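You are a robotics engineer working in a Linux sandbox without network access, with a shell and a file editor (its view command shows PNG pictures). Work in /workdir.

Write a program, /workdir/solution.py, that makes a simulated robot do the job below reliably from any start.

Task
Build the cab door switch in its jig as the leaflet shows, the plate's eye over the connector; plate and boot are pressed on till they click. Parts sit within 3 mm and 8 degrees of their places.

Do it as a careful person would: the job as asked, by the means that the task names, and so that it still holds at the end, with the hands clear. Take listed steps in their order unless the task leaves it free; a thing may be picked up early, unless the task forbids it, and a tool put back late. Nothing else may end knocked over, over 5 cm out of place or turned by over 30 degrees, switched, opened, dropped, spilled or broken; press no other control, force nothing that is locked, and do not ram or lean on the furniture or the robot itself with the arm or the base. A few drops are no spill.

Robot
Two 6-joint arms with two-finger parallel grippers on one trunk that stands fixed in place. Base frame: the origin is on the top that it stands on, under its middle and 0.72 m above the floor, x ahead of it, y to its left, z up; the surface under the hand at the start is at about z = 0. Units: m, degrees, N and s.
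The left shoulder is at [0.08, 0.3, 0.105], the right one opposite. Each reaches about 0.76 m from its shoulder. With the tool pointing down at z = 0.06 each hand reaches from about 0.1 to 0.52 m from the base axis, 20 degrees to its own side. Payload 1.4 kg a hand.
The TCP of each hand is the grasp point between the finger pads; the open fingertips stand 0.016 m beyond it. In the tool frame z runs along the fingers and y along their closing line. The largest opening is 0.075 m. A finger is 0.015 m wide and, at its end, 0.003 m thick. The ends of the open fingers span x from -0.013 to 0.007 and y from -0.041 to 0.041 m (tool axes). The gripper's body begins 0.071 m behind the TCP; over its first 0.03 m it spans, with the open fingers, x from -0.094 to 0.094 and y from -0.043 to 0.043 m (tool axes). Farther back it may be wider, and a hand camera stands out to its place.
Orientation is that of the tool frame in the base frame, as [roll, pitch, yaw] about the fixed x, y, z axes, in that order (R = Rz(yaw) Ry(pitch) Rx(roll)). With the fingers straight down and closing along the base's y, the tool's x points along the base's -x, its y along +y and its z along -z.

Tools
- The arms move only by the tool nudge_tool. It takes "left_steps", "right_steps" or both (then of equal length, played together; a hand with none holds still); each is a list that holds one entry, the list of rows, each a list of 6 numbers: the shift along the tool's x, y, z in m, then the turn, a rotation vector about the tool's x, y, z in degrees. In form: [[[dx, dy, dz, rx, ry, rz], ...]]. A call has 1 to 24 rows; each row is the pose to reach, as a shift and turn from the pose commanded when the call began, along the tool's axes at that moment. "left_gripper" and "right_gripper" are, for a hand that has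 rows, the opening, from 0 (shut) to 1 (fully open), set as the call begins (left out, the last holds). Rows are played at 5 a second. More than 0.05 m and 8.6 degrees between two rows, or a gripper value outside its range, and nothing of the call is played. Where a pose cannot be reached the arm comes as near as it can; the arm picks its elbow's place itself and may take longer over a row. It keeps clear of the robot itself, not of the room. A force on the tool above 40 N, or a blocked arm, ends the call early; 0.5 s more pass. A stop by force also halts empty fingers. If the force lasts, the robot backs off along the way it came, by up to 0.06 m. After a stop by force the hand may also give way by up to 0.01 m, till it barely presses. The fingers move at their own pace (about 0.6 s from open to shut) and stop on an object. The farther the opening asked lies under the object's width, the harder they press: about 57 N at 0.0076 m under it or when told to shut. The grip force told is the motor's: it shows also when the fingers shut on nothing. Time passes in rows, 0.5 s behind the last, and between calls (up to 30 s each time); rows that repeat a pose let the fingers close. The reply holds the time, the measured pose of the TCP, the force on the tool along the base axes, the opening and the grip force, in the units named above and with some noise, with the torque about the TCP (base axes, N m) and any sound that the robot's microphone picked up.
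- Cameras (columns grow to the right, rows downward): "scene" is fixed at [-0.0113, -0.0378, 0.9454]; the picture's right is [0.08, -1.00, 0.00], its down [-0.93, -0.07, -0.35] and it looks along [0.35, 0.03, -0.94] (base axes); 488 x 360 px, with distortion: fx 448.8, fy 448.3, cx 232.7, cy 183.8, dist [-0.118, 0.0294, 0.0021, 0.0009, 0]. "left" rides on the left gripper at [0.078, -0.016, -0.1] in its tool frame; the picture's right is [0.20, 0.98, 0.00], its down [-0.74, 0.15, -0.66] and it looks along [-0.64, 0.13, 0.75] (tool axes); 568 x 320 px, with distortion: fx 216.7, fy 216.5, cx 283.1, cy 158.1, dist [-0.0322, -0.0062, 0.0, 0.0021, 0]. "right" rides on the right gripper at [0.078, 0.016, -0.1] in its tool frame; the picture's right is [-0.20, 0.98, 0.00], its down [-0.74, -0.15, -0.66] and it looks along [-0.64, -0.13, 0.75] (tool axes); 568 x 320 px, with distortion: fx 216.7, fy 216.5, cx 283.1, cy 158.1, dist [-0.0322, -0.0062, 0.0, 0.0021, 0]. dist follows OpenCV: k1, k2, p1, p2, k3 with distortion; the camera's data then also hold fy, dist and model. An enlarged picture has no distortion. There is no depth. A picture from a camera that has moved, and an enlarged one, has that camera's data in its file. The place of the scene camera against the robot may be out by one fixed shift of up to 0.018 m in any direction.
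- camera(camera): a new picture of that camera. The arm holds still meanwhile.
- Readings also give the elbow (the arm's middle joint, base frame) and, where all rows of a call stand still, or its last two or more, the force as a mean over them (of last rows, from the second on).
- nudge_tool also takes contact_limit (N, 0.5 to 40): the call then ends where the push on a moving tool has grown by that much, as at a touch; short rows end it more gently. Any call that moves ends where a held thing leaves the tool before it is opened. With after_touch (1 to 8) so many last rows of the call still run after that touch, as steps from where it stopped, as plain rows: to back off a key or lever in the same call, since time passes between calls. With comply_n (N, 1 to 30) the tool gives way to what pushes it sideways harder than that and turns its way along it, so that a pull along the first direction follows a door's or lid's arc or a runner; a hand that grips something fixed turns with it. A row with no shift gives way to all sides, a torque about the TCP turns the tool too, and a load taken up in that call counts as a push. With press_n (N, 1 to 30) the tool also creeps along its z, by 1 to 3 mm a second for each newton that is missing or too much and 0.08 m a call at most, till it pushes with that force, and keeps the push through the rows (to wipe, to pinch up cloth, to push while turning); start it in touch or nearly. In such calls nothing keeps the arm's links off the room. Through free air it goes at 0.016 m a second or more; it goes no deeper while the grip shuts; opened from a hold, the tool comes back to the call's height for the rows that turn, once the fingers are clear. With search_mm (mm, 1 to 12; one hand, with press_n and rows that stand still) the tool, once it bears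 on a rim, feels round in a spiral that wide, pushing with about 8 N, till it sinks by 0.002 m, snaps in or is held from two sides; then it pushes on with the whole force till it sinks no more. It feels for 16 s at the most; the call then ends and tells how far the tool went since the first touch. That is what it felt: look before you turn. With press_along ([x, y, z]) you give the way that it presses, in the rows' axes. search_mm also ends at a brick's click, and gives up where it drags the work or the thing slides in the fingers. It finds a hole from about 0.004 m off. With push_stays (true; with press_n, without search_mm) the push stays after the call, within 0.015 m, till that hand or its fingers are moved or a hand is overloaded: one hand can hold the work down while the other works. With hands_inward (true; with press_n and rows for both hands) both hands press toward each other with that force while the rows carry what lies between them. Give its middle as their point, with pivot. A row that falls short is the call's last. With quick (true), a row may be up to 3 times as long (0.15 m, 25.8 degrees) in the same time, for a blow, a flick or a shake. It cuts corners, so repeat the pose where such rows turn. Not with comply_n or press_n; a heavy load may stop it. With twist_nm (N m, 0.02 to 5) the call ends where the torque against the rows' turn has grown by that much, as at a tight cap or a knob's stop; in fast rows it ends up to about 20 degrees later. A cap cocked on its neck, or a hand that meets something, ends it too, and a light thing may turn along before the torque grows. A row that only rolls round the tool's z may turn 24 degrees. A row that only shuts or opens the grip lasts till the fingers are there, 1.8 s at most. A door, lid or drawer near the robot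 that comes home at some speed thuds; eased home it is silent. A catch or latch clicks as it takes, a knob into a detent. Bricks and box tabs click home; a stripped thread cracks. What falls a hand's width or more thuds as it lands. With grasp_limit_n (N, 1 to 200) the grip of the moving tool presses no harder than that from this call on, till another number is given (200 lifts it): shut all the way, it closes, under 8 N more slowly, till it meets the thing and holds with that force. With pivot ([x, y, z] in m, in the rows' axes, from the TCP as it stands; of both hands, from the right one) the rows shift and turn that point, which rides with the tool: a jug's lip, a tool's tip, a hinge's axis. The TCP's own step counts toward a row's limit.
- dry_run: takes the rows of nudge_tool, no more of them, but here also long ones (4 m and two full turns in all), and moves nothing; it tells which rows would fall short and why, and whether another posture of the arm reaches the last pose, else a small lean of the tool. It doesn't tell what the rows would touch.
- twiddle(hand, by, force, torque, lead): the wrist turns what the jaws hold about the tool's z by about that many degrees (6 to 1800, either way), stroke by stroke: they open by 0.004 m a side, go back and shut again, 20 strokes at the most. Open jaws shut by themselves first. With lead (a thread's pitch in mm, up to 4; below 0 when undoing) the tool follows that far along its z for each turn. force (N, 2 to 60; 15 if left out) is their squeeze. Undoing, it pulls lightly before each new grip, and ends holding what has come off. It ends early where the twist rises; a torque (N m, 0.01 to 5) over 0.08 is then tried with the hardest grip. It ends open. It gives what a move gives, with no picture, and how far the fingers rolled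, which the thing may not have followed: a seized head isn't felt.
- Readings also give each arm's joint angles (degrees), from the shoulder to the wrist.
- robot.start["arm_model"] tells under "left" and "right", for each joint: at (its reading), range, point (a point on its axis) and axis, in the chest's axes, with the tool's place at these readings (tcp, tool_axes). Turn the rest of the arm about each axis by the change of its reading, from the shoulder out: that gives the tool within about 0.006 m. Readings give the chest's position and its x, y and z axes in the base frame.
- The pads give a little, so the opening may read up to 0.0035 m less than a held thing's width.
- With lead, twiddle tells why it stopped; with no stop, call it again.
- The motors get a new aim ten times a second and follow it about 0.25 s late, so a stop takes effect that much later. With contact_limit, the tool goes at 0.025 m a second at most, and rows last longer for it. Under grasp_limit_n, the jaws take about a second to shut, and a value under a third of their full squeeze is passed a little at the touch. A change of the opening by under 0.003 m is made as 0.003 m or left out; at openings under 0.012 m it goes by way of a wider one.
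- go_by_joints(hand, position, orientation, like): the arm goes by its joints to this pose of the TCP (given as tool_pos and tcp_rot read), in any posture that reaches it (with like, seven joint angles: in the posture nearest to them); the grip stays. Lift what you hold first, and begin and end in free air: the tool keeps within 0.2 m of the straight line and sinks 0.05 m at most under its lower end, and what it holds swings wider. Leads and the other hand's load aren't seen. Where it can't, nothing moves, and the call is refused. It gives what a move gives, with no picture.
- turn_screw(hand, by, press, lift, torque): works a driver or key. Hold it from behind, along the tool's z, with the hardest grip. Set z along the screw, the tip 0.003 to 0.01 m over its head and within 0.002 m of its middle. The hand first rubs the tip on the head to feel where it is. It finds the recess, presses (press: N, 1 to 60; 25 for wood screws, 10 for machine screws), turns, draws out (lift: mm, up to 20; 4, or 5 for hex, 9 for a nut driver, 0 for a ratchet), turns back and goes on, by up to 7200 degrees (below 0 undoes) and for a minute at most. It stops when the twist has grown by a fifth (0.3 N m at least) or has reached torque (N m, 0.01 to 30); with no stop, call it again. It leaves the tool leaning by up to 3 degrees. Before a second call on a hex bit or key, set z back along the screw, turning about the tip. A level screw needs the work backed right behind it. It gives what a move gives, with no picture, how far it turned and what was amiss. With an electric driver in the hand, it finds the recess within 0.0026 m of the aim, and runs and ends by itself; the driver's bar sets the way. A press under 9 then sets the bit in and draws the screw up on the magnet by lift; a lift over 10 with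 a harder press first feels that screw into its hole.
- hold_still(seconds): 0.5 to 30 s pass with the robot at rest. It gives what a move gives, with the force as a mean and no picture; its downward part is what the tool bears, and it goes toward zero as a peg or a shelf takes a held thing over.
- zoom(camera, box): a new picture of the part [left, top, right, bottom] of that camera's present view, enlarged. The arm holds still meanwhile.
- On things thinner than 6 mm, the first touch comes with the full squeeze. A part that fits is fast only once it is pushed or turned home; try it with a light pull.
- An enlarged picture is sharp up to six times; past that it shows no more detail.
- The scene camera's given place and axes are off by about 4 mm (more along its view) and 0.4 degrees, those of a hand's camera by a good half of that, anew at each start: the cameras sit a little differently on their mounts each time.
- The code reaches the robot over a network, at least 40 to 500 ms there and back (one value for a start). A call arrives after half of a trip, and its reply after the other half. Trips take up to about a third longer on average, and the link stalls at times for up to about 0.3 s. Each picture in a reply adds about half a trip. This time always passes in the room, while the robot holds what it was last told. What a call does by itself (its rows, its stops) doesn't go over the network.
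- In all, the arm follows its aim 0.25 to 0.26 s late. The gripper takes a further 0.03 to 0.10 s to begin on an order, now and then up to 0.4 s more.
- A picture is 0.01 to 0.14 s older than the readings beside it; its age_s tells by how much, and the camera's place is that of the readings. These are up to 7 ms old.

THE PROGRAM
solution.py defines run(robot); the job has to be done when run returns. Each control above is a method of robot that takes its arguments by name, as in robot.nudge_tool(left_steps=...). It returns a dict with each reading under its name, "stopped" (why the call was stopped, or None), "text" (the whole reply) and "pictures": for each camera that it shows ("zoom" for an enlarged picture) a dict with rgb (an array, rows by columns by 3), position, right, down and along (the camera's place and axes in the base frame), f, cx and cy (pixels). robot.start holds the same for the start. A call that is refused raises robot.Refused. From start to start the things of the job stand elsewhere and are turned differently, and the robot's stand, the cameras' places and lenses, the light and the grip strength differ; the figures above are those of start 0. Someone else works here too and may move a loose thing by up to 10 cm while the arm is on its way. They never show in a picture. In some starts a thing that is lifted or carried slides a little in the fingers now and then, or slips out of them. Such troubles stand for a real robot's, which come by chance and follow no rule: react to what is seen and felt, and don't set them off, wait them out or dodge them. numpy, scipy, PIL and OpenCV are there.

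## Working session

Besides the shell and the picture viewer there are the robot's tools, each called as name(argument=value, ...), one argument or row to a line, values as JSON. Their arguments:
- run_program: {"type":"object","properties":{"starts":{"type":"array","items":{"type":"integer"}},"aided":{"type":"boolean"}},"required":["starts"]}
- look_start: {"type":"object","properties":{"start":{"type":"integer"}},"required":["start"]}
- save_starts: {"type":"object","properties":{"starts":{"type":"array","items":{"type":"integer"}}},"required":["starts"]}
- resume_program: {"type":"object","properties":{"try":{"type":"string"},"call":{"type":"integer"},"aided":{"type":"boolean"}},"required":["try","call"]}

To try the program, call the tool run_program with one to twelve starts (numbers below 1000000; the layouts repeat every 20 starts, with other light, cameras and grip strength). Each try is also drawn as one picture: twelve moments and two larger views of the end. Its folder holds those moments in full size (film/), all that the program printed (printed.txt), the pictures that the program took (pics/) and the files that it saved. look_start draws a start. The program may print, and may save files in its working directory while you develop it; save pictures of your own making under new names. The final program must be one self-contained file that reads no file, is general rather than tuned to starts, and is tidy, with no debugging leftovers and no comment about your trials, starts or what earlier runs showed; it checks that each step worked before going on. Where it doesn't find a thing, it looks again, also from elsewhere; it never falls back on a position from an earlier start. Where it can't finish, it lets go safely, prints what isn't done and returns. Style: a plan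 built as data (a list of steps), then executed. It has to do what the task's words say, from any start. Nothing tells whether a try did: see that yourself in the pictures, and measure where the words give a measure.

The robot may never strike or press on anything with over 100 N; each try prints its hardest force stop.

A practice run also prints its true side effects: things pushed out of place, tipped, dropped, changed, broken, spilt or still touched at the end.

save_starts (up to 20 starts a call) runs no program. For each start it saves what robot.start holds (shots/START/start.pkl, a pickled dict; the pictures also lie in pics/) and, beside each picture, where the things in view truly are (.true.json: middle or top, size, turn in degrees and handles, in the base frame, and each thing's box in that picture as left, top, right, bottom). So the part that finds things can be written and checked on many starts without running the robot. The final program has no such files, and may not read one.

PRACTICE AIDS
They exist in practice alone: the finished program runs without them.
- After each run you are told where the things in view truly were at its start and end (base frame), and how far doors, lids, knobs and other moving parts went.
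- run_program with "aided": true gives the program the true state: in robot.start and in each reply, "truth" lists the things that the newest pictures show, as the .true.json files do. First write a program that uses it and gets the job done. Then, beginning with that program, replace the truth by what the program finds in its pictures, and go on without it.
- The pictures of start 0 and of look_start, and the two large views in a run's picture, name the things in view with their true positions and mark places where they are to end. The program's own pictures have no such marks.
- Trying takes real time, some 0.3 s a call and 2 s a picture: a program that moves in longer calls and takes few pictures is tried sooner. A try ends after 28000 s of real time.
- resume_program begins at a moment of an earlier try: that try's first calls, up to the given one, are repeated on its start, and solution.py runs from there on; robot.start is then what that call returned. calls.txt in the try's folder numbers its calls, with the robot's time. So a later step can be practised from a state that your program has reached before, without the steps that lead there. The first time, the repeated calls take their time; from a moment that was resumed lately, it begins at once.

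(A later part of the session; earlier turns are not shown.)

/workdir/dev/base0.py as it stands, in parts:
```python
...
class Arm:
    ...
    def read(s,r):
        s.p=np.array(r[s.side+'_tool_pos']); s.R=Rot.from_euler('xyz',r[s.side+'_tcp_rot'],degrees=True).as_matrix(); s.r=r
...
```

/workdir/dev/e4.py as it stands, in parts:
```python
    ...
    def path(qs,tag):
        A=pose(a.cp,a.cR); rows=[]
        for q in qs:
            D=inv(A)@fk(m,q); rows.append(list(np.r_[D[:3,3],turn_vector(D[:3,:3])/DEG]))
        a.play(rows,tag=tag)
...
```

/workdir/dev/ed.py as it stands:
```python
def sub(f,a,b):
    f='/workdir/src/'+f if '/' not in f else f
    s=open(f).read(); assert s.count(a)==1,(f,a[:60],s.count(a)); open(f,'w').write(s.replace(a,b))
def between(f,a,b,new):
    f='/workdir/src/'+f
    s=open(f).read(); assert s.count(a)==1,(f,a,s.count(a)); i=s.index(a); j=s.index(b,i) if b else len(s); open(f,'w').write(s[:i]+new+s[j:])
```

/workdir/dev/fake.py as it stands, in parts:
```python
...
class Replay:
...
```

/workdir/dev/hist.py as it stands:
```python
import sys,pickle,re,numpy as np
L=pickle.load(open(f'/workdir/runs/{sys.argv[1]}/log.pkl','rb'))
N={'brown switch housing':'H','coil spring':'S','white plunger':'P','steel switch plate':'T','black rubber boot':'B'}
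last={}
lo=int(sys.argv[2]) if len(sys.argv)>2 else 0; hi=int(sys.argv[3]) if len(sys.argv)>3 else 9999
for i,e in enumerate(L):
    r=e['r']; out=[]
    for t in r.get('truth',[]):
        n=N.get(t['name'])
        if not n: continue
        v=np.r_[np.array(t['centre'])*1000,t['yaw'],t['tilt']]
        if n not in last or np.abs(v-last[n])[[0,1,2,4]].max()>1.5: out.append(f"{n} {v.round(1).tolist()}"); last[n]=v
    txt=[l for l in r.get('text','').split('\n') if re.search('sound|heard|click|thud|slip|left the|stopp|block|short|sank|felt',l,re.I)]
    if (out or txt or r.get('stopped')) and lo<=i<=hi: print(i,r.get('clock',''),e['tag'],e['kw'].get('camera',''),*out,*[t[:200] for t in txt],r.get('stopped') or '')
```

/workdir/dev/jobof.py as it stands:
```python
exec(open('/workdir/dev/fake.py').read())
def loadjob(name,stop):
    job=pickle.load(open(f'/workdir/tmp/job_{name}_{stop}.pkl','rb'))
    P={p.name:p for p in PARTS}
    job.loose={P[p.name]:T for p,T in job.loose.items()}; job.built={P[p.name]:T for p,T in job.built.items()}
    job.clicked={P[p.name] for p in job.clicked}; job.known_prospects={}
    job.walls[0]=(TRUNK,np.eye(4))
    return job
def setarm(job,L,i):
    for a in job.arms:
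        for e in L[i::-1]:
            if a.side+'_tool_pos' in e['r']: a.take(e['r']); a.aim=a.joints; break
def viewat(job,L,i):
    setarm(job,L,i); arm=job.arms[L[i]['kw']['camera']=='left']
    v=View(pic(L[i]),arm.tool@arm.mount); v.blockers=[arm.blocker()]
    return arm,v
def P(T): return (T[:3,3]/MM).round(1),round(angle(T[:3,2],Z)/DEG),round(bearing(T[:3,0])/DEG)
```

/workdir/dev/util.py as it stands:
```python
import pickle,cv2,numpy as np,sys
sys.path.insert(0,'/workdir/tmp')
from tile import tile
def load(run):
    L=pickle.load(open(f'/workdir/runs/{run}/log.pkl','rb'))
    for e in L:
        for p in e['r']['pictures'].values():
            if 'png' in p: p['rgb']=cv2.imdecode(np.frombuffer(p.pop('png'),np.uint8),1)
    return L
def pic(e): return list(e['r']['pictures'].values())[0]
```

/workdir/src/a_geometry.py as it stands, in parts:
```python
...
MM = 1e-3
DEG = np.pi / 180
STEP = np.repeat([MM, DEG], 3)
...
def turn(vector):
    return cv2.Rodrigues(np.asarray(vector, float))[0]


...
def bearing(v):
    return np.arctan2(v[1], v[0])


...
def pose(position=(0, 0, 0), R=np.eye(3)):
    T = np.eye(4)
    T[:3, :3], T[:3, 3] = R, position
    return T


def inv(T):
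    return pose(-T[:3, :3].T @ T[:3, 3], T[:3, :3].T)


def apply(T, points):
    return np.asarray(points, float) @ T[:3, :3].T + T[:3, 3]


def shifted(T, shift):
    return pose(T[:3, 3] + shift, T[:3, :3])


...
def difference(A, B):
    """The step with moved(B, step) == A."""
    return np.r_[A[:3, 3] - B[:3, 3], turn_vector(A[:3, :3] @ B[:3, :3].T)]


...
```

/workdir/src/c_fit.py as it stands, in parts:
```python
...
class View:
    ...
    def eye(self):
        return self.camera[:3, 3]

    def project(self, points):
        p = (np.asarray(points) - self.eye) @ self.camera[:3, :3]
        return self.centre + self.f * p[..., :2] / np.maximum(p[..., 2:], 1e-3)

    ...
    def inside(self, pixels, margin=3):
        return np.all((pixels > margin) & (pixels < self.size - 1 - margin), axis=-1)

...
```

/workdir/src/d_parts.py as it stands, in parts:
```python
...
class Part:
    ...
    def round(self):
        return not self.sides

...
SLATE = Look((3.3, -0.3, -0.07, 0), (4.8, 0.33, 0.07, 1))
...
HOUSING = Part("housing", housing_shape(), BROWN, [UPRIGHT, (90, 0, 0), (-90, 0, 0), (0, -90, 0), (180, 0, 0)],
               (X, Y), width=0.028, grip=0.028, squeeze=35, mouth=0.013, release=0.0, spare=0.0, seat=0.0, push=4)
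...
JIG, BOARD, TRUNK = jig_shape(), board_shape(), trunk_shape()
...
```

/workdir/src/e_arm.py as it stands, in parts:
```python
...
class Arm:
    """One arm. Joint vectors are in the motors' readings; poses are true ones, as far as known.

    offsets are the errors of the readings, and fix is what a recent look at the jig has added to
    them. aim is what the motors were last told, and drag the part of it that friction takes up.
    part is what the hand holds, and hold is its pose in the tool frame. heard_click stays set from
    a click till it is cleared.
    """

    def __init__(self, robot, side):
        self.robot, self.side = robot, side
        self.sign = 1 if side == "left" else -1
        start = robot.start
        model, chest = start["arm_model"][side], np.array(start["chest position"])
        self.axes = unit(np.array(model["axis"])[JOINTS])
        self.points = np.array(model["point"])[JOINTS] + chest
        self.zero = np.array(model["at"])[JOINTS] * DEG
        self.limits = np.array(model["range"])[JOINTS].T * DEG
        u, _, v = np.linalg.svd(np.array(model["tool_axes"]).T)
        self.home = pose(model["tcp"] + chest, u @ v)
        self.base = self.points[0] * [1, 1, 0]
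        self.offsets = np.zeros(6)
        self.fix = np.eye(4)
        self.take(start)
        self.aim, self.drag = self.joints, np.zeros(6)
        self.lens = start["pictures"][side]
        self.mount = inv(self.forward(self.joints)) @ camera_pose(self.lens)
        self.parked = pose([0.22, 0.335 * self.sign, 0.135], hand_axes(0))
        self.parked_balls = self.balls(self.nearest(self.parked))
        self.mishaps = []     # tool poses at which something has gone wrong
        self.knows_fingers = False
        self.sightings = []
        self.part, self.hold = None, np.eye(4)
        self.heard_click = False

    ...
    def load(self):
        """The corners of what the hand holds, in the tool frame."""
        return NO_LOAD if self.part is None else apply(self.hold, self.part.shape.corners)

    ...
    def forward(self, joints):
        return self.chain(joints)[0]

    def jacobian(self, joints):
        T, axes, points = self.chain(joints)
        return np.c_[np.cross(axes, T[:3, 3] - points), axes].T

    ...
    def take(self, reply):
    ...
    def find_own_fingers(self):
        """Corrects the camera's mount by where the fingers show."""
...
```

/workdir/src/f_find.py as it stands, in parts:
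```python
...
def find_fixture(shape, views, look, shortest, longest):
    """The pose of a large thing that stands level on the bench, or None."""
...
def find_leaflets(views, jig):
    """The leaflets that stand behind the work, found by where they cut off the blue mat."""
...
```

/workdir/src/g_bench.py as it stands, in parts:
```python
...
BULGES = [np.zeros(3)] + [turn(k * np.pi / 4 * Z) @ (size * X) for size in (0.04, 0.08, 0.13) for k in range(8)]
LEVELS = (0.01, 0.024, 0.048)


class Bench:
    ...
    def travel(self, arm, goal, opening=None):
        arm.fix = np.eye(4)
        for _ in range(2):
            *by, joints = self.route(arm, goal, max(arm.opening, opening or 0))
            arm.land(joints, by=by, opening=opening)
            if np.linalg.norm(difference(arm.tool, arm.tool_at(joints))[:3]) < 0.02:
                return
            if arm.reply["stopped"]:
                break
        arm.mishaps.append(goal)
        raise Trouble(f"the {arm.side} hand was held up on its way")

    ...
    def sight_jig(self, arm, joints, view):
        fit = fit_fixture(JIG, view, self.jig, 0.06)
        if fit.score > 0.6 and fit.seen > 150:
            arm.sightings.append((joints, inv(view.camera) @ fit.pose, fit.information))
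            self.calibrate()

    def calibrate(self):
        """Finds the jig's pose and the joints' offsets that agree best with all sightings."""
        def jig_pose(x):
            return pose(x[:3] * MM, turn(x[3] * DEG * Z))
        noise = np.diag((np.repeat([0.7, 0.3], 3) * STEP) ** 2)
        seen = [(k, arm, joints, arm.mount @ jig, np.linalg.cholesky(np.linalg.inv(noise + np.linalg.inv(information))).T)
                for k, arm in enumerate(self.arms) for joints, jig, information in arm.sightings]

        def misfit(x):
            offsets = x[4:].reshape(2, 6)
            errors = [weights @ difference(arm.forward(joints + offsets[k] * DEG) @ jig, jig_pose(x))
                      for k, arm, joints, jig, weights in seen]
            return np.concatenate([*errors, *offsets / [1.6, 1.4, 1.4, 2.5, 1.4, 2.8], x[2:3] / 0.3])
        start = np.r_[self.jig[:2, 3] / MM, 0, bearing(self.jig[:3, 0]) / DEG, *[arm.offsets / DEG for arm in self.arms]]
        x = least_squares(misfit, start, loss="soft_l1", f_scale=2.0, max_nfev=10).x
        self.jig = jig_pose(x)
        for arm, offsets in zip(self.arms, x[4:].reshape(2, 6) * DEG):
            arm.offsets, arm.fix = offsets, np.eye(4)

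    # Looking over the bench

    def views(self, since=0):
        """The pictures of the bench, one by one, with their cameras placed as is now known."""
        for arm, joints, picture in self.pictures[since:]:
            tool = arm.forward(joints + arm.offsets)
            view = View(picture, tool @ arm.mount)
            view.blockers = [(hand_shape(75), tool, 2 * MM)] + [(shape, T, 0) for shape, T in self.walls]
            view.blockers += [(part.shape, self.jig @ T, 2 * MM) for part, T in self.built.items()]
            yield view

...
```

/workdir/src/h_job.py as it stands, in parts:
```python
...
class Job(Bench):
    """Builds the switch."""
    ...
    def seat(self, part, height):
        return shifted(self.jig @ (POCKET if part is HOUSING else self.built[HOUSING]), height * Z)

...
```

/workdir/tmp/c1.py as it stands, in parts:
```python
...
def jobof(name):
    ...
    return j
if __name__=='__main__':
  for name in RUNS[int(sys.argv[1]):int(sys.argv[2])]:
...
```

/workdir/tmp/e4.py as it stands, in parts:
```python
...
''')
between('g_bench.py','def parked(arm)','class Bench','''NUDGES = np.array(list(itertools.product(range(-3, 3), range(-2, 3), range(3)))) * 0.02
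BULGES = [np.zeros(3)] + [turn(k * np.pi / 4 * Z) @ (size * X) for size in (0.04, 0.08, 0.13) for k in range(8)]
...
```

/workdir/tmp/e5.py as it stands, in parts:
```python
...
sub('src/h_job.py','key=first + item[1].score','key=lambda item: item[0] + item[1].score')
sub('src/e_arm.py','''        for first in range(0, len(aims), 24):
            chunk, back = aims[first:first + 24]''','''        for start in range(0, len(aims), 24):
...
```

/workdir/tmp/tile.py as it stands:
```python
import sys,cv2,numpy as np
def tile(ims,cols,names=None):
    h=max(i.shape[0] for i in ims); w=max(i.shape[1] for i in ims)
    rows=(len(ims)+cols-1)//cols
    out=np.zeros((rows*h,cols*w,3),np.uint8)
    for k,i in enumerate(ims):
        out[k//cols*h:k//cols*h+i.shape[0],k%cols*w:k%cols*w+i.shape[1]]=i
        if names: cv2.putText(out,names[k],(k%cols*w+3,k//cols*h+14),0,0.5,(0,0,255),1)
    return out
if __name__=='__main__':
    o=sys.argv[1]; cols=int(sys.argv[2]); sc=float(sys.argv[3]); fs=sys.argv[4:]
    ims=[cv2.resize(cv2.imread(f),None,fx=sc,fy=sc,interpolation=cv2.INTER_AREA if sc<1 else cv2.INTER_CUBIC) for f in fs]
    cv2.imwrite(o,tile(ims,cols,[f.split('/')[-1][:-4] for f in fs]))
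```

```bash
cd /workdir && export OMP_NUM_THREADS=1 OPENBLAS_NUM_THREADS=1; cat > tmp/r5.py <<'EOF'
exec(open('/workdir/dev/jobof.py').read())
import io,contextlib
# sightings from any recorded run: every wrist picture before the first grasp, fitted offline
for name in sys.argv[1:]:
    L=load(name); r=Replay.__new__(Replay); r.L=L; r.start=L[0]['r']; r.i=0
    job=Job(r)
    h=[t for e in L for t in e['r'].get('truth',[]) if t['name']=='brown switch housing']
    if not h or abs(h[-1]['centre'][2]-0.03)>0.002: print(name,'no truth'); continue
    h=h[-1]; true=np.array(h['centre'])
    zooms=[i for i,e in enumerate(L) if e['tag']=='zoom'][:20]
    job.jig=pose([true[0],true[1]+0.0025,0],turn(-np.pi/2*Z))
    for i in zooms:
        arm,v=viewat(job,L,i)
        if not arm.knows_fingers:
            arm.robot=type('R',(),{'zoom':lambda s,**k:L[i]['r']})(); arm.knows_fingers=arm.find_own_fingers(); continue
        if v.inside(v.project(job.jig[:3,3]),20): job.sight_jig(arm,arm.joints,v)
    print(name,'est',((apply(job.seat(HOUSING,0),HOUSING.shape.middle)-true)/MM).round(1),[len(a.sightings) for a in job.arms],[(a.offsets/DEG).round(1).tolist() for a in job.arms],flush=True)
    pickle.dump(dict(jig=job.jig,true=true,arms=[dict(s=a.sightings,mount=a.mount,off=a.offsets) for a in job.arms],start=r.start),open(f'/workdir/tmp/cal3_{name}.pkl','wb'))
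EOF
(timeout 550 python3 tmp/r5.py 020_start127 020_start133 020_start134 020_start139 017_start120 017_start121 017_start123 017_start124 017_start125 017_start126 017_start131 017_start135 016_start102 016_start104 016_start110 016_start116 > tmp/o1.txt 2>&1 &  timeout 550 python3 tmp/r5.py 014_start101 014_start103 014_start105 014_start106 014_start107 014_start108 014_start109 015_start111 015_start113 015_start114 015_start115 015_start117 015_start118 015_start119 013_start0 013_start12 > tmp/o2.txt 2>&1; wait); cat tmp/o1.txt tmp/o2.txt | cut -c1-150
```

```text
020_start127 est [-18.9   3.7  -0.1] [3, 5] [[-0.8, -0.2, 0.2, 4.9, -0.5, -0.6], [0.5, -0.3, 0.9, 4.0, 1.6, 1.7]]
020_start133 est [-6.8 -0.6 -0.1] [3, 5] [[0.1, 0.4, -0.2, 1.1, 0.0, -2.3], [1.8, -0.1, -0.2, 0.8, 1.3, -1.2]]
020_start134 est [-9.   1.3 -0.1] [4, 4] [[0.6, 0.2, 0.3, 1.6, 0.5, -1.8], [0.8, -0.3, 0.5, 1.7, 1.5, 0.0]]
020_start139 est [12.7  4.1 -0.1] [4, 3] [[1.5, -0.5, -0.1, -4.0, 1.5, -0.2], [-2.1, 0.1, 0.6, -0.4, -1.5, 2.5]]
017_start120 est [ 9.   0.2 -0.1] [3, 4] [[-0.6, 0.2, 0.0, -0.9, -0.4, -0.3], [-0.7, -0.3, -0.1, -1.3, -0.9, 2.4]]
017_start121 est [-0.1  6.4 -0.1] [3, 4] [[1.5, -0.2, 0.1, -1.1, 1.8, 2.4], [-1.5, -0.3, 0.6, 1.6, 0.2, 0.1]]
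017_start123 est [ 17.8 -18.9  -0.1] [5, 3] [[-4.3, -0.2, -0.3, -0.1, -0.2, -1.0], [2.4, 0.1, -0.7, -7.1, -0.2, 2.5]]
017_start124 est [ 5.6  0.3 -0.1] [4, 4] [[0.6, 0.1, -0.5, -0.8, 2.0, 0.3], [-0.6, 0.2, 0.2, -0.3, -0.4, 1.9]]
017_start125 est [14.   8.3 -0.1] [6, 3] [[1.8, 0.4, -1.3, -3.0, 1.4, 2.1], [-1.6, 0.6, -0.5, 0.6, 1.5, -0.7]]
017_start126 est [-7.2  2.1 -0.1] [3, 4] [[0.3, 0.1, 0.5, 1.5, 0.9, 1.1], [0.5, -0.3, 0.1, 2.4, 2.4, -0.5]]
017_start131 est [-7.1 -1.8 -0.1] [5, 5] [[-1.2, 0.5, -0.3, 3.7, 0.6, 1.0], [0.5, -0.2, -0.1, 1.2, -0.0, -1.5]]
017_start135 est [-11.   -1.1  -0.1] [4, 4] [[-0.8, 0.7, -0.3, 4.0, 0.5, -3.8], [0.8, -0.1, 0.3, 2.7, 1.9, 3.5]]
016_start102 est [-0.2  2.4 -0.1] [5, 5] [[-0.6, 0.2, -0.1, 1.3, -0.6, 1.7], [0.0, -0.4, 0.2, 0.5, 0.9, 1.7]]
016_start104 est [ 6.3  0.4 -0.1] [4, 4] [[0.5, -0.2, -0.3, -1.0, 1.9, 0.1], [-0.6, 0.1, 0.4, -0.4, -0.2, 1.9]]
016_start110 est [-2.8 -0.2 -0.1] [3, 4] [[-0.6, 0.0, 0.6, 1.4, -0.6, -1.7], [-0.5, -0.2, 0.2, 1.0, -0.3, 2.4]]
016_start116 est [ 2.2  3.9 -0.1] [4, 4] [[0.7, 0.4, -0.7, -0.1, 2.0, 3.9], [1.0, 0.1, -0.3, -0.3, 3.8, -0.1]]
014_start101 no truth
014_start103 no truth
014_start105 no truth
014_start106 no truth
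014_start107 no truth
014_start108 no truth
014_start109 no truth
015_start111 no truth
015_start113 no truth
015_start114 no truth
015_start115 no truth
015_start117 no truth
015_start118 no truth
015_start119 no truth
013_start0 no truth
013_start12 est [-0.4 -1.4 -0.1] [5, 4] [[-0.3, 0.4, 0.2, 1.1, 1.4, -0.4], [1.5, 0.1, -0.7, -0.2, 2.2, 0.8]]
```

```bash
cd /workdir && export OMP_NUM_THREADS=1 OPENBLAS_NUM_THREADS=1; cat > tmp/r6.py <<'EOF'
exec(open('/workdir/dev/jobof.py').read())
D=[(f[18:-4],pickle.load(open(f,'rb'))) for f in sorted(glob.glob('/workdir/tmp/cal3_*.pkl'))]
def solve(d,fixed=False,sig=(1.6,1.4,1.4,2.5,1.4,2.8),tcp=None,extra=False):
    r=type('R',(),{})(); r.start=d['start']; arms=[Arm(r,'right'),Arm(r,'left')]
    noise=np.diag((np.repeat([0.7,0.3],3)*STEP)**2)
    seen=[(k,arms[k],q,a['mount']@j,np.linalg.cholesky(np.linalg.inv(noise+np.linalg.inv(inf))).T) for k,a in enumerate(d['arms']) for q,j,inf in a['s']]
    true=d['true'][:2]/MM+[0,2.5]
    def jp(x): return pose(x[:3]*MM,turn(x[3]*DEG*Z))
    def mis(x,only=False):
        off=x[4:16].reshape(2,6); ex=x[16:].reshape(2,3)
        e=[w@difference(a.forward(q+off[k]*DEG)@pose(R=turn(ex[k]*DEG))@j,jp(x)) for k,a,q,j,w in seen]
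        if only: return np.concatenate(e)
        e+=[*off/np.array(sig),x[2:3]/0.3,x[16:]/(extra or 0.001)]
        if fixed: e+=[(x[:2]-true)/0.5,[(x[3]+90)/0.3]]
        if tcp:
            for k,a in enumerate(arms):
                q=np.mean([s[0] for s in d['arms'][k]['s']],axis=0); e.append((a.jacobian(q)@(off[k]*DEG))[:3]/MM/tcp)
        return np.concatenate(e)
    x=least_squares(mis,np.r_[true,0,-90,np.zeros(18)],loss='soft_l1',f_scale=2.0).x
    disp=[(arms[k].jacobian(np.mean([s[0] for s in d['arms'][k]['s']],axis=0))@(x[4+6*k:10+6*k]*DEG)/STEP).round(1) for k in (0,1)]
    return x[:2]-true,x[3]+90,x[4:16].reshape(2,6),np.sqrt(np.mean(mis(x,True)**2)),disp,x[16:]
if __name__=='__main__':
  O=[];Dp=[]
  for n,d in D:
    e,y,off,rms,disp,ex=solve(d,True,sig=[4]*6); O+=list(off); Dp+=disp
    print(n,round(rms,2),round(solve(d,sig=[4]*6)[3],2),off.round(1).tolist(),disp[0][:3],disp[1][:3])
  print(np.std(O,axis=0).round(2),np.mean(O,axis=0).round(2)); print(np.corrcoef(np.array(O).T).round(2)); print(np.std(Dp,axis=0),np.mean(Dp,axis=0))
EOF
timeout 550 python3 tmp/r6.py
```

```text
013_start12 0.48 0.43 [[-0.2, 0.7, -0.2, 1.2, 1.4, -1.0], [1.3, -0.0, -0.5, -0.2, 2.2, 1.2]] [ 3.7 -6.4 -2.4] [ 0.2 -3.2  2.7]
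016_start102 0.62 0.59 [[-0.8, -0.2, 0.4, 1.2, -0.5, 1.3], [0.2, -0.0, -0.4, 0.6, 0.9, 2.1]] [-2.2 -7.1  0.1] [-0.9  0.6  2. ]
016_start104 0.82 0.66 [[1.1, -1.1, 1.1, -1.4, 1.9, 0.5], [-0.0, -0.3, 0.9, -0.3, -0.3, 2.5]] [-0.3  1.7  0.9] [-3.3 -0.2 -1.9]
016_start110 0.45 0.4 [[-0.9, 0.5, -0.3, 1.7, -0.6, -1.9], [-0.8, 0.2, -0.4, 1.2, -0.3, 2.1]] [ 1.4 -9.  -1.6] [-1.1  3.6  1.1]
016_start116 0.54 0.44 [[0.6, -0.4, 0.6, -0.3, 2.0, 3.7], [1.5, 0.5, -0.8, -0.2, 3.7, 0.4]] [-1.2 -0.3  0.1] [ 3.  -2.5 -0.5]
017_start120 0.82 0.67 [[0.3, -1.7, 3.3, -2.2, -0.4, 1.0], [0.3, -1.7, 1.9, -1.8, -0.9, 2.8]] [-3.9  1.5 -1.7] [-5.1 -4.3  0.6]
017_start121 0.75 0.62 [[1.1, -2.0, 3.3, -2.4, 1.9, 3.4], [-0.7, 0.6, -0.6, 1.8, 0.2, -0.5]] [-3.9  2.6  0.3] [-0.   7.3  0.1]
017_start123 1.17 0.79 [[0.0, -0.7, 0.3, -0.2, -0.3, -0.8], [3.2, -8.6, 14.2, -13.2, 0.7, 7.2]] [-0.8 -0.   1.8] [-15.2 -25.3   1. ]
017_start124 0.72 0.57 [[1.2, -0.7, 0.7, -1.0, 2.0, 0.7], [-0.1, -0.2, 0.8, -0.3, -0.5, 2.4]] [-0.2  2.2  0.3] [-3.  -0.1 -2. ]
017_start125 1.26 0.75 [[2.5, -2.8, 2.3, -3.4, 1.2, 3.9], [0.4, 1.0, -1.3, 1.1, 1.5, 0.0]] [-5.2  9.6  0.5] [ 1.   0.9 -1.7]
017_start126 0.78 0.6 [[-0.6, 0.7, -0.6, 1.9, 0.9, 0.6], [0.1, 1.2, -1.9, 2.9, 2.5, -1.3]] [ 1.9 -8.2 -1.9] [2.7 8.5 2.5]
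017_start131 0.46 0.38 [[-1.7, 1.8, -2.1, 4.2, 0.8, -0.1], [-0.5, 0.4, -0.8, 1.4, 0.0, -1.9]] [  5.8 -14.4   0.8] [2.4 4.2 2. ]
017_start135 0.89 0.46 [[-1.8, 2.3, -2.8, 4.7, 0.7, -4.8], [-0.4, 1.2, -1.6, 3.2, 2.1, 2.7]] [  8.3 -17.2  -0.9] [0.4 9.2 1.6]
020_start127 1.15 0.59 [[-3.3, 0.8, -1.3, 5.5, -0.3, -2.9], [-1.9, 2.5, -2.1, 4.1, 1.8, -0.8]] [ 15.3 -24.9   2.7] [ 7.4 14.4  0.2]
020_start133 0.7 0.67 [[-0.7, 1.5, -1.8, 1.8, 0.1, -4.1], [0.7, 0.5, -0.9, 0.9, 1.4, -1.2]] [ 6.7 -3.9 -1.1] [1.9 0.5 2.2]
020_start134 0.73 0.63 [[-0.7, 0.9, -0.6, 1.8, 0.6, -2.9], [-0.3, 0.8, -0.9, 2.0, 1.6, -1.2]] [ 4.5 -8.1 -1.1] [4.1 7.  0.7]
020_start139 1.16 0.57 [[2.4, -3.1, 3.6, -5.1, 1.6, 1.4], [-0.5, -1.1, 2.6, -1.1, -1.6, 3.3]] [-3.3 11.3 -0.8] [-5.1  1.  -2.7]
[1.28 1.95 2.89 3.26 1.17 2.48] [ 0.03 -0.19  0.4   0.29  0.82  0.52]
[[ 1.   -0.75  0.66 -0.85  0.4   0.62]
 [-0.75  1.   -0.97  0.97  0.09 -0.73]
 [ 0.66 -0.97  1.   -0.95 -0.14  0.71]
 [-0.85  0.97 -0.95  1.   -0.   -0.72]
 [ 0.4   0.09 -0.14 -0.    1.    0.01]
 [ 0.62 -0.73  0.71 -0.72  0.01  1.  ]]
[5.12287427 9.0495082  1.54122418 2.29112361 1.75369358 1.9449362 ] [ 0.47058824 -1.44117647  0.11470588 -0.16764706 -0.45        0.53235294]
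```

```bash
cd /workdir && export OMP_NUM_THREADS=1 OPENBLAS_NUM_THREADS=1; cat > tmp/r7.py <<'EOF'
exec(open('/workdir/dev/jobof.py').read())
D=[(f[18:-4],pickle.load(open(f,'rb'))) for f in sorted(glob.glob('/workdir/tmp/cal3_*.pkl'))]
def solve(d,mode,fixed=False,sig=(1.6,1.4,1.4,2.5,1.4,2.8),ts=20,ws=0.001):
    r=type('R',(),{})(); r.start=d['start']; arms=[Arm(r,'right'),Arm(r,'left')]
    noise=np.diag((np.repeat([0.7,0.3],3)*STEP)**2)
    seen=[(k,arms[k],q,a['mount']@j,np.linalg.cholesky(np.linalg.inv(noise+np.linalg.inv(inf))).T) for k,a in enumerate(d['arms']) for q,j,inf in a['s']]
    true=d['true'][:2]/MM+[0,2.5]
    def jp(x): return pose(x[:3]*MM,turn(x[3]*DEG*Z))
    def home(a,off): return (a.forward(a.zero+off*DEG)-a.forward(a.zero))[:3,3]
    def fk(a,q,off,t):
        T=a.forward(q+off*DEG)
        if mode=='rot': T=pose(a.forward(q)[:3,3],T[:3,:3])
        return shifted(T,t*MM-(home(a,off) if mode=='home' else 0))
    def mis(x,only=False):
        off=x[4:16].reshape(2,6); t=x[16:].reshape(2,3)
        e=[w@difference(fk(a,q,off[k],t[k])@j,jp(x)) for k,a,q,j,w in seen]
        if only: return np.concatenate(e)
        e+=[*off/np.array(sig),x[2:3]/0.3,x[16:]/ts]
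        if fixed: e+=[(x[:2]-true)/0.5,[(x[3]+90)/0.3]]
        return np.concatenate(e)
    s=least_squares(mis,np.r_[true,0,-90,np.zeros(18)],loss='soft_l1',f_scale=2.0); x=s.x
    off=x[4:16].reshape(2,6)
    return x[:2]-true,x[3]+90,off,np.sqrt(np.mean(mis(x,True)**2)),x[16:].reshape(2,3),np.array([home(a,o)/MM for a,o in zip(arms,off)]),s.cost
if __name__=='__main__':
  for n,d in D:
    e,y,off,rms,t,h,c=solve(d,'plain',True)
    print(n[-3:],round(rms,2),'t',t.round().tolist(),'home',h.round().tolist(),'| rot',[round(solve(d,m,True,ts=3)[6],1) for m in ('plain','home','rot')],flush=True)
EOF
timeout 550 python3 tmp/r7.py
```

```text
t12 0.41 t [[4.0, -1.0, 1.0], [-5.0, -1.0, 4.0]] home [[-5.0, -2.0, -3.0], [5.0, 3.0, -2.0]] | rot [np.float64(7.6), np.float64(7.0), np.float64(17.5)]
102 0.58 t [[2.0, -4.0, 2.0], [-1.0, -1.0, 3.0]] home [[-5.0, 2.0, -1.0], [-1.0, 1.0, -1.0]] | rot [np.float64(10.9), np.float64(10.5), np.float64(23.0)]
104 0.65 t [[-6.0, -1.0, 2.0], [-7.0, -2.0, -1.0]] home [[5.0, -2.0, -0.0], [-0.0, 3.0, -1.0]] | rot [np.float64(13.5), np.float64(12.8), np.float64(21.7)]
110 0.36 t [[8.0, -5.0, 0.0], [4.0, 3.0, 0.0]] home [[-7.0, 2.0, -1.0], [-4.0, -3.0, 1.0]] | rot [np.float64(4.9), np.float64(3.8), np.float64(17.4)]
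116 0.41 t [[-3.0, -0.0, -1.0], [-5.0, -7.0, 2.0]] home [[1.0, -2.0, 1.0], [2.0, 9.0, -2.0]] | rot [np.float64(10.4), np.float64(9.0), np.float64(30.5)]
120 0.61 t [[-2.0, -5.0, -2.0], [-7.0, 4.0, 2.0]] home [[4.0, 5.0, -0.0], [7.0, -5.0, -1.0]] | rot [np.float64(11.9), np.float64(8.8), np.float64(26.2)]
121 0.6 t [[-5.0, -2.0, -3.0], [7.0, 2.0, -1.0]] home [[4.0, 1.0, 2.0], [-9.0, -1.0, 1.0]] | rot [np.float64(11.5), np.float64(9.0), np.float64(21.7)]
123 0.71 t [[-3.0, -2.0, -1.0], [-36.0, 9.0, 1.0]] home [[2.0, 0.0, 3.0], [35.0, -4.0, -2.0]] | rot [np.float64(36.2), np.float64(16.9), np.float64(63.1)]
124 0.56 t [[-6.0, 1.0, 1.0], [-7.0, -3.0, -3.0]] home [[4.0, -3.0, -0.0], [-1.0, 4.0, 1.0]] | rot [np.float64(11.0), np.float64(10.2), np.float64(20.2)]
125 0.77 t [[-20.0, -2.0, 0.0], [-2.0, -2.0, 0.0]] home [[18.0, -1.0, 0.0], [-1.0, 4.0, -1.0]] | rot [np.float64(25.9), np.float64(17.6), np.float64(42.7)]
126 0.59 t [[6.0, -4.0, 4.0], [9.0, 1.0, 2.0]] home [[-6.0, -0.0, -5.0], [-9.0, 0.0, 2.0]] | rot [np.float64(12.2), np.float64(10.3), np.float64(30.0)]
131 0.37 t [[11.0, -2.0, 4.0], [3.0, 1.0, 3.0]] home [[-13.0, -3.0, -2.0], [-3.0, 1.0, -1.0]] | rot [np.float64(8.6), np.float64(6.3), np.float64(24.2)]
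135 0.45 t [[12.0, -2.0, 6.0], [9.0, -1.0, -1.0]] home [[-13.0, -6.0, -5.0], [-13.0, 1.0, 4.0]] | rot [np.float64(15.5), np.float64(11.7), np.float64(57.1)]
127 0.55 t [[16.0, -4.0, 7.0], [19.0, -3.0, 5.0]] home [[-19.0, -5.0, -2.0], [-19.0, 4.0, -3.0]] | rot [np.float64(22.8), np.float64(13.0), np.float64(71.8)]
133 0.63 t [[10.0, 1.0, -1.0], [1.0, -3.0, 5.0]] home [[-5.0, -0.0, 1.0], [-2.0, 3.0, -2.0]] | rot [np.float64(12.4), np.float64(10.8), np.float64(28.9)]
134 0.58 t [[6.0, -1.0, 5.0], [7.0, -1.0, 5.0]] home [[-7.0, -2.0, -5.0], [-7.0, 3.0, -4.0]] | rot [np.float64(12.5), np.float64(9.7), np.float64(36.0)]
139 0.55 t [[-17.0, -1.0, -2.0], [-2.0, 4.0, -2.0]] home [[18.0, 0.0, 2.0], [-1.0, -4.0, -0.0]] | rot [np.float64(16.7), np.float64(9.5), np.float64(41.6)]
```

```bash
cd /workdir && export OMP_NUM_THREADS=1 OPENBLAS_NUM_THREADS=1; cat > tmp/r8.py <<'EOF'
__name__='x'
exec(open('/workdir/tmp/r7.py').read())
for mode,ts,sig in (('plain',0.001,(1.6,1.4,1.4,2.5,1.4,2.8)),('home',0.001,(1.6,1.4,1.4,2.5,1.4,2.8)),('home',2.5,(1.6,1.4,1.4,2.5,1.4,2.8)),('home',0.001,(1.0,1,1,3,1.6,2.8))):
    R=[solve(d,mode,ts=ts,sig=sig) for n,d in D]
    E=np.array([r[0] for r in R]); O=np.vstack([r[2] for r in R])
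    print(mode,ts,'mean',E.mean(0).round(1),'sd',E.std(0).round(1),'max',np.abs(E).max(0).round(1),'yaw',np.std([r[1] for r in R]).round(2),'rms',np.mean([r[3] for r in R]).round(3),'off',O.std(0).round(1),O.mean(0).round(1),flush=True)
EOF
timeout 550 python3 tmp/r8.py
```

```text
plain 0.001 mean [0.2 0.6] sd [9.5 5.6] max [18.9 18.9] yaw 1.26 rms 0.584 off [1.3 0.3 0.5 2.3 1.2 1.7] [ 0.   0.  -0.   0.5  0.8  0.5]
home 0.001 mean [-1.5 -0. ] sd [3.3 2.4] max [9.6 7. ] yaw 0.67 rms 0.739 off [0.7 0.9 1.  2.  1.2 2. ] [0.7 0.2 0.1 0.3 0.8 1.2]
home 2.5 mean [0.7 0.9] sd [1.7 1.1] max [4.  4.4] yaw 0.35 rms 0.556 off [0.4 0.3 0.7 2.1 1.2 1.8] [0.3 0.  0.2 0.3 0.8 0.8]
home 0.001 mean [-0.9  0.1] sd [2.6 1.9] max [6.5 4.7] yaw 0.54 rms 0.755 off [0.6 0.7 0.6 2.3 1.2 1.9] [0.6 0.1 0.1 0.4 0.8 1.1]
```

```bash
cd /workdir && export OMP_NUM_THREADS=1 OPENBLAS_NUM_THREADS=1; cat > tmp/e7.py <<'EOF'
import sys; sys.path.insert(0,'dev')
from ed import *
sub('e_arm.py','''    offsets are the errors of the readings, and fix is what a recent look at the jig has added to
    them. aim is''','''    offsets and shift are the errors of the readings, and fix is the shift as a recent look at the
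    jig has put it right. aim is''')
sub('e_arm.py','''        self.fix = np.eye(4)
        self.take(start)''','''        self.shift = self.fix = np.eye(4)
        self.take(start)''')
between('g_bench.py','''        def jig_pose(x):''','''    # Looking over the bench''','''        def unpack(x):
            errors = x[4:].reshape(2, 9)
            return pose(x[:3] * MM, turn(x[3] * DEG * Z)), errors[:, :6] * DEG, errors[:, 6:] * MM
        noise = np.diag((np.repeat([0.7, 0.3], 3) * STEP) ** 2)
        seen = [(k, arm, joints, arm.mount @ jig, np.linalg.cholesky(np.linalg.inv(noise + np.linalg.inv(information))).T)
                for k, arm in enumerate(self.arms) for joints, jig, information in arm.sightings]

        def misfit(x):
            place, offsets, shifts = unpack(x)
            errors = [weights @ difference(shifted(arm.forward(joints + offsets[k]) @ jig, shifts[k]), place)
                      for k, arm, joints, jig, weights in seen]
            at_home = [shifts[k] + (arm.forward(arm.zero + offsets[k]) - arm.home)[:3, 3] for k, arm in enumerate(self.arms)]
            return np.concatenate([*errors, *offsets / OFFSET_SPREAD, *np.divide(at_home, 2.5 * MM), x[2:3] / 0.3])
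        start = np.r_[self.jig[:2, 3] / MM, 0, bearing(self.jig[:3, 0]) / DEG,
                      *[np.r_[arm.offsets / DEG, arm.shift[:3, 3] / MM] for arm in self.arms]]
        self.jig, offsets, shifts = unpack(least_squares(misfit, start, loss="soft_l1", f_scale=2.0, max_nfev=12).x)
        for k, arm in enumerate(self.arms):
            arm.offsets = offsets[k]
            arm.shift = arm.fix = pose(shifts[k])

''')
sub('g_bench.py','''        """Finds the jig's pose and the joints' offsets that agree best with all sightings."""''','''        """Finds the jig's pose and the arms' errors that agree best with all sightings.

        The errors leave each hand's place at its starting posture nearly as it is read.
        """''')
sub('g_bench.py','LEVELS = (0.01, 0.024, 0.048)\n','LEVELS = (0.01, 0.024, 0.048)\nOFFSET_SPREAD = np.array([1.0, 0.9, 1.2, 3.0, 1.6, 2.8]) * DEG\n')
sub('g_bench.py','tool = arm.forward(joints + arm.offsets)','tool = arm.shift @ arm.forward(joints + arm.offsets)')
s=open('src/g_bench.py').read(); print(s.count('arm.fix = np.eye(4)')); open('src/g_bench.py','w').write(s.replace('arm.fix = np.eye(4)','arm.fix = arm.shift'))
EOF
python3 tmp/e7.py; grep -n 'np.eye(4)' src/[e-h]*.py | grep fix; cat > tmp/r9.py <<'EOF'
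exec(open('/workdir/dev/jobof.py').read())
# calibrated job with all early pictures, from any recorded run
def calibrated(name,L=None):
    L=L or load(name); r=Replay.__new__(Replay); r.L=L; r.start=L[0]['r']; r.i=0
    job=Job(r)
    h=[t for e in L for t in e['r'].get('truth',[]) if t['name']=='brown switch housing'][-1]; true=np.array(h['centre'])
    zooms=[i for i,e in enumerate(L) if e['tag']=='zoom'][:20]
    job.jig=pose([true[0],true[1]+0.0025,0],turn(-np.pi/2*Z))
    for i in zooms:
        arm,v=viewat(job,L,i)
        if not arm.knows_fingers:
            arm.robot=type('R',(),{'zoom':lambda s,**k:L[i]['r']})(); arm.knows_fingers=arm.find_own_fingers(); continue
        job.pictures.append((arm,arm.joints,v.picture))
        if v.inside(v.project(job.jig[:3,3]),20): job.sight_jig(arm,arm.joints,v)
    job.walls+=find_leaflets(job.views(),job.jig)
    board=find_fixture(BOARD,job.views(),SLATE,0.06,0.16); job.boards=[] if board is None else [(BOARD,board)]
    for a in job.arms: a.robot=None
    return job,true
if __name__=='__main__':
  for name in sys.argv[1:]:
    job,true=calibrated(name)
    print(name,((apply(job.seat(HOUSING,0),HOUSING.shape.middle)-true)/MM).round(1),len(job.boards),flush=True)
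    pickle.dump(job,open(f'/workdir/tmp/job_{name}_0.pkl','wb'))
EOF
(timeout 550 python3 tmp/r9.py 020_start127 020_start133 020_start134 020_start139 017_start120 017_start121 017_start123 017_start124 013_start12 > tmp/o1.txt 2>&1 &  timeout 550 python3 tmp/r9.py 017_start125 017_start126 017_start131 017_start135 016_start102 016_start104 016_start110 016_start116 > tmp/o2.txt 2>&1; wait); cat tmp/o1.txt tmp/o2.txt | cut -c1-150
```

```text
2
src/e_arm.py:69:        self.shift = self.fix = np.eye(4)
020_start127 [ 0.   0.9 -0.2] 1
020_start133 [-0.5  0.  -0.1] 1
020_start134 [-0.   0.3 -0.1] 1
020_start139 [ 0.9  1.5 -0.1] 1
017_start120 [-0.6  1.  -0.1] 1
017_start121 [ 1.5  0.5 -0.1] 1
017_start123 [ 0.7 -1.3 -0.1] 1
017_start124 [ 3.7  1.7 -0.1] 1
013_start12 [ 0.3 -0.2 -0.1] 1
017_start125 [ 2.   1.3 -0.1] 1
017_start126 [ 0.6 -0.2 -0.1] 1
017_start131 [-0.4  0.5 -0.2] 1
017_start135 [ 2.9  3.6 -0.1] 1
016_start102 [ 1.8  0.8 -0.1] 1
016_start104 [ 2.9  1.9 -0.1] 1
016_start110 [-0.8  0.8 -0.1] 1
016_start116 [ 2.9  0.  -0.1] 1
```

```bash
cd /workdir && export OMP_NUM_THREADS=1 OPENBLAS_NUM_THREADS=1; for r in 016_start104 014_start104 019_start4 017_start124; do echo $r; python3 dev/hist.py $r | grep ' T \[' | cut -c1-110 | head -14; done
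```

```text
016_start104
0 0.0 start  H [113.0, -131.0, 18.0, 14.0, 0.0] S [304.0, -171.0, 13.0, 99.0, 0.0] P [366.0, -250.0, 15.0, 76.
151 289.1 nudge_tool  T [193.0, -77.0, 6.0, 120.0, 11.0] 
152 290.9 nudge_tool  T [191.0, -80.0, 34.0, 120.0, 12.0] 
153 295.0 nudge_tool  T [234.0, -57.0, 7.0, -176.0, 174.0] stopped in row 15 (right hand): the held thing left
175 333.9 nudge_tool  T [233.0, -59.0, 34.0, -175.0, 174.0] 
176 356.5 nudge_tool  T [182.0, -2.0, 24.0, -119.0, 174.0] 
177 358.7 nudge_tool  T [184.0, -2.0, 7.0, -120.0, 173.0] 
193 382.6 nudge_tool  T [183.0, -2.0, 34.0, -120.0, 174.0] 
194 388.4 nudge_tool  T [327.0, -37.0, 76.0, -102.0, 86.0] 
195 392.6 nudge_tool  H [319.0, -37.0, 31.0, -90.0, 5.0] S [319.0, -30.0, 32.0, 125.0, 5.0] P [321.0, -29.0, 5
196 394.7 nudge_tool  H [318.0, -38.0, 30.0, -90.0, 0.0] S [318.0, -30.0, 31.0, 125.0, 0.0] P [318.0, -30.0, 5
197 415.9 nudge_tool  T [252.0, 45.0, 44.0, -108.0, 154.0] 
198 419.7 nudge_tool  T [236.0, 71.0, 20.0, -90.0, 172.0] 
199 421.5 nudge_tool  T [236.0, 75.0, 8.0, -90.0, 171.0] 
014_start104
0 0.0 start  H [113.0, -131.0, 18.0, 14.0, 0.0] S [304.0, -171.0, 13.0, 99.0, 0.0] P [366.0, -250.0, 15.0, 76.
019_start4
0 0.0 start  H [113.0, -131.0, 18.0, 14.0, 0.0] S [304.0, -171.0, 13.0, 99.0, 0.0] P [366.0, -250.0, 15.0, 76.
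017_start124
0 0.0 start  H [113.0, -131.0, 18.0, 14.0, 0.0] S [304.0, -171.0, 13.0, 99.0, 0.0] P [366.0, -250.0, 15.0, 76.
159 334.7 nudge_tool  T [191.0, -79.0, 6.0, 121.0, 10.0] 
160 336.7 nudge_tool  T [189.0, -81.0, 35.0, 121.0, 10.0] 
161 342.5 nudge_tool  T [300.0, -58.0, 100.0, -107.0, 5.0] 
162 345.4 nudge_tool  T [320.0, -50.0, 83.0, -88.0, 6.0] 
166 354.2 nudge_tool  T [317.0, -49.0, 77.0, -90.0, 1.0] 
170 359.8 nudge_tool  T [319.0, -48.0, 76.0, -90.0, 1.0] 
173 363.3 nudge_tool  P [317.0, -30.0, 53.0, 92.0, 2.0] T [317.0, -49.0, 62.0, -90.0, 2.0] 
174 365.3 nudge_tool  T [319.0, -47.0, 49.0, -90.0, 1.0] 
180 373.4 nudge_tool  T [318.0, -48.0, 47.0, -90.0, 0.0] heard: snap 
```

```bash
cd /workdir && export OMP_NUM_THREADS=1 OPENBLAS_NUM_THREADS=1; python3 - <<'EOF'
import sys; sys.path.insert(0,'dev')
from util import *
L=load('016_start104')
ids=[i for i in range(154,192) if L[i]['tag']=='zoom']; print(ids)
ids=[ids[k] for k in (2,3,4,7,8,11)]
cv2.imwrite('tmp/a.png',tile([pic(L[i])['rgb'][:,:,::-1] for i in ids],2,[str(i) for i in ids]))
EOF
```

```text
[157, 158, 161, 163, 165, 167, 169, 171, 173, 181, 183, 185, 187, 189, 191]
```

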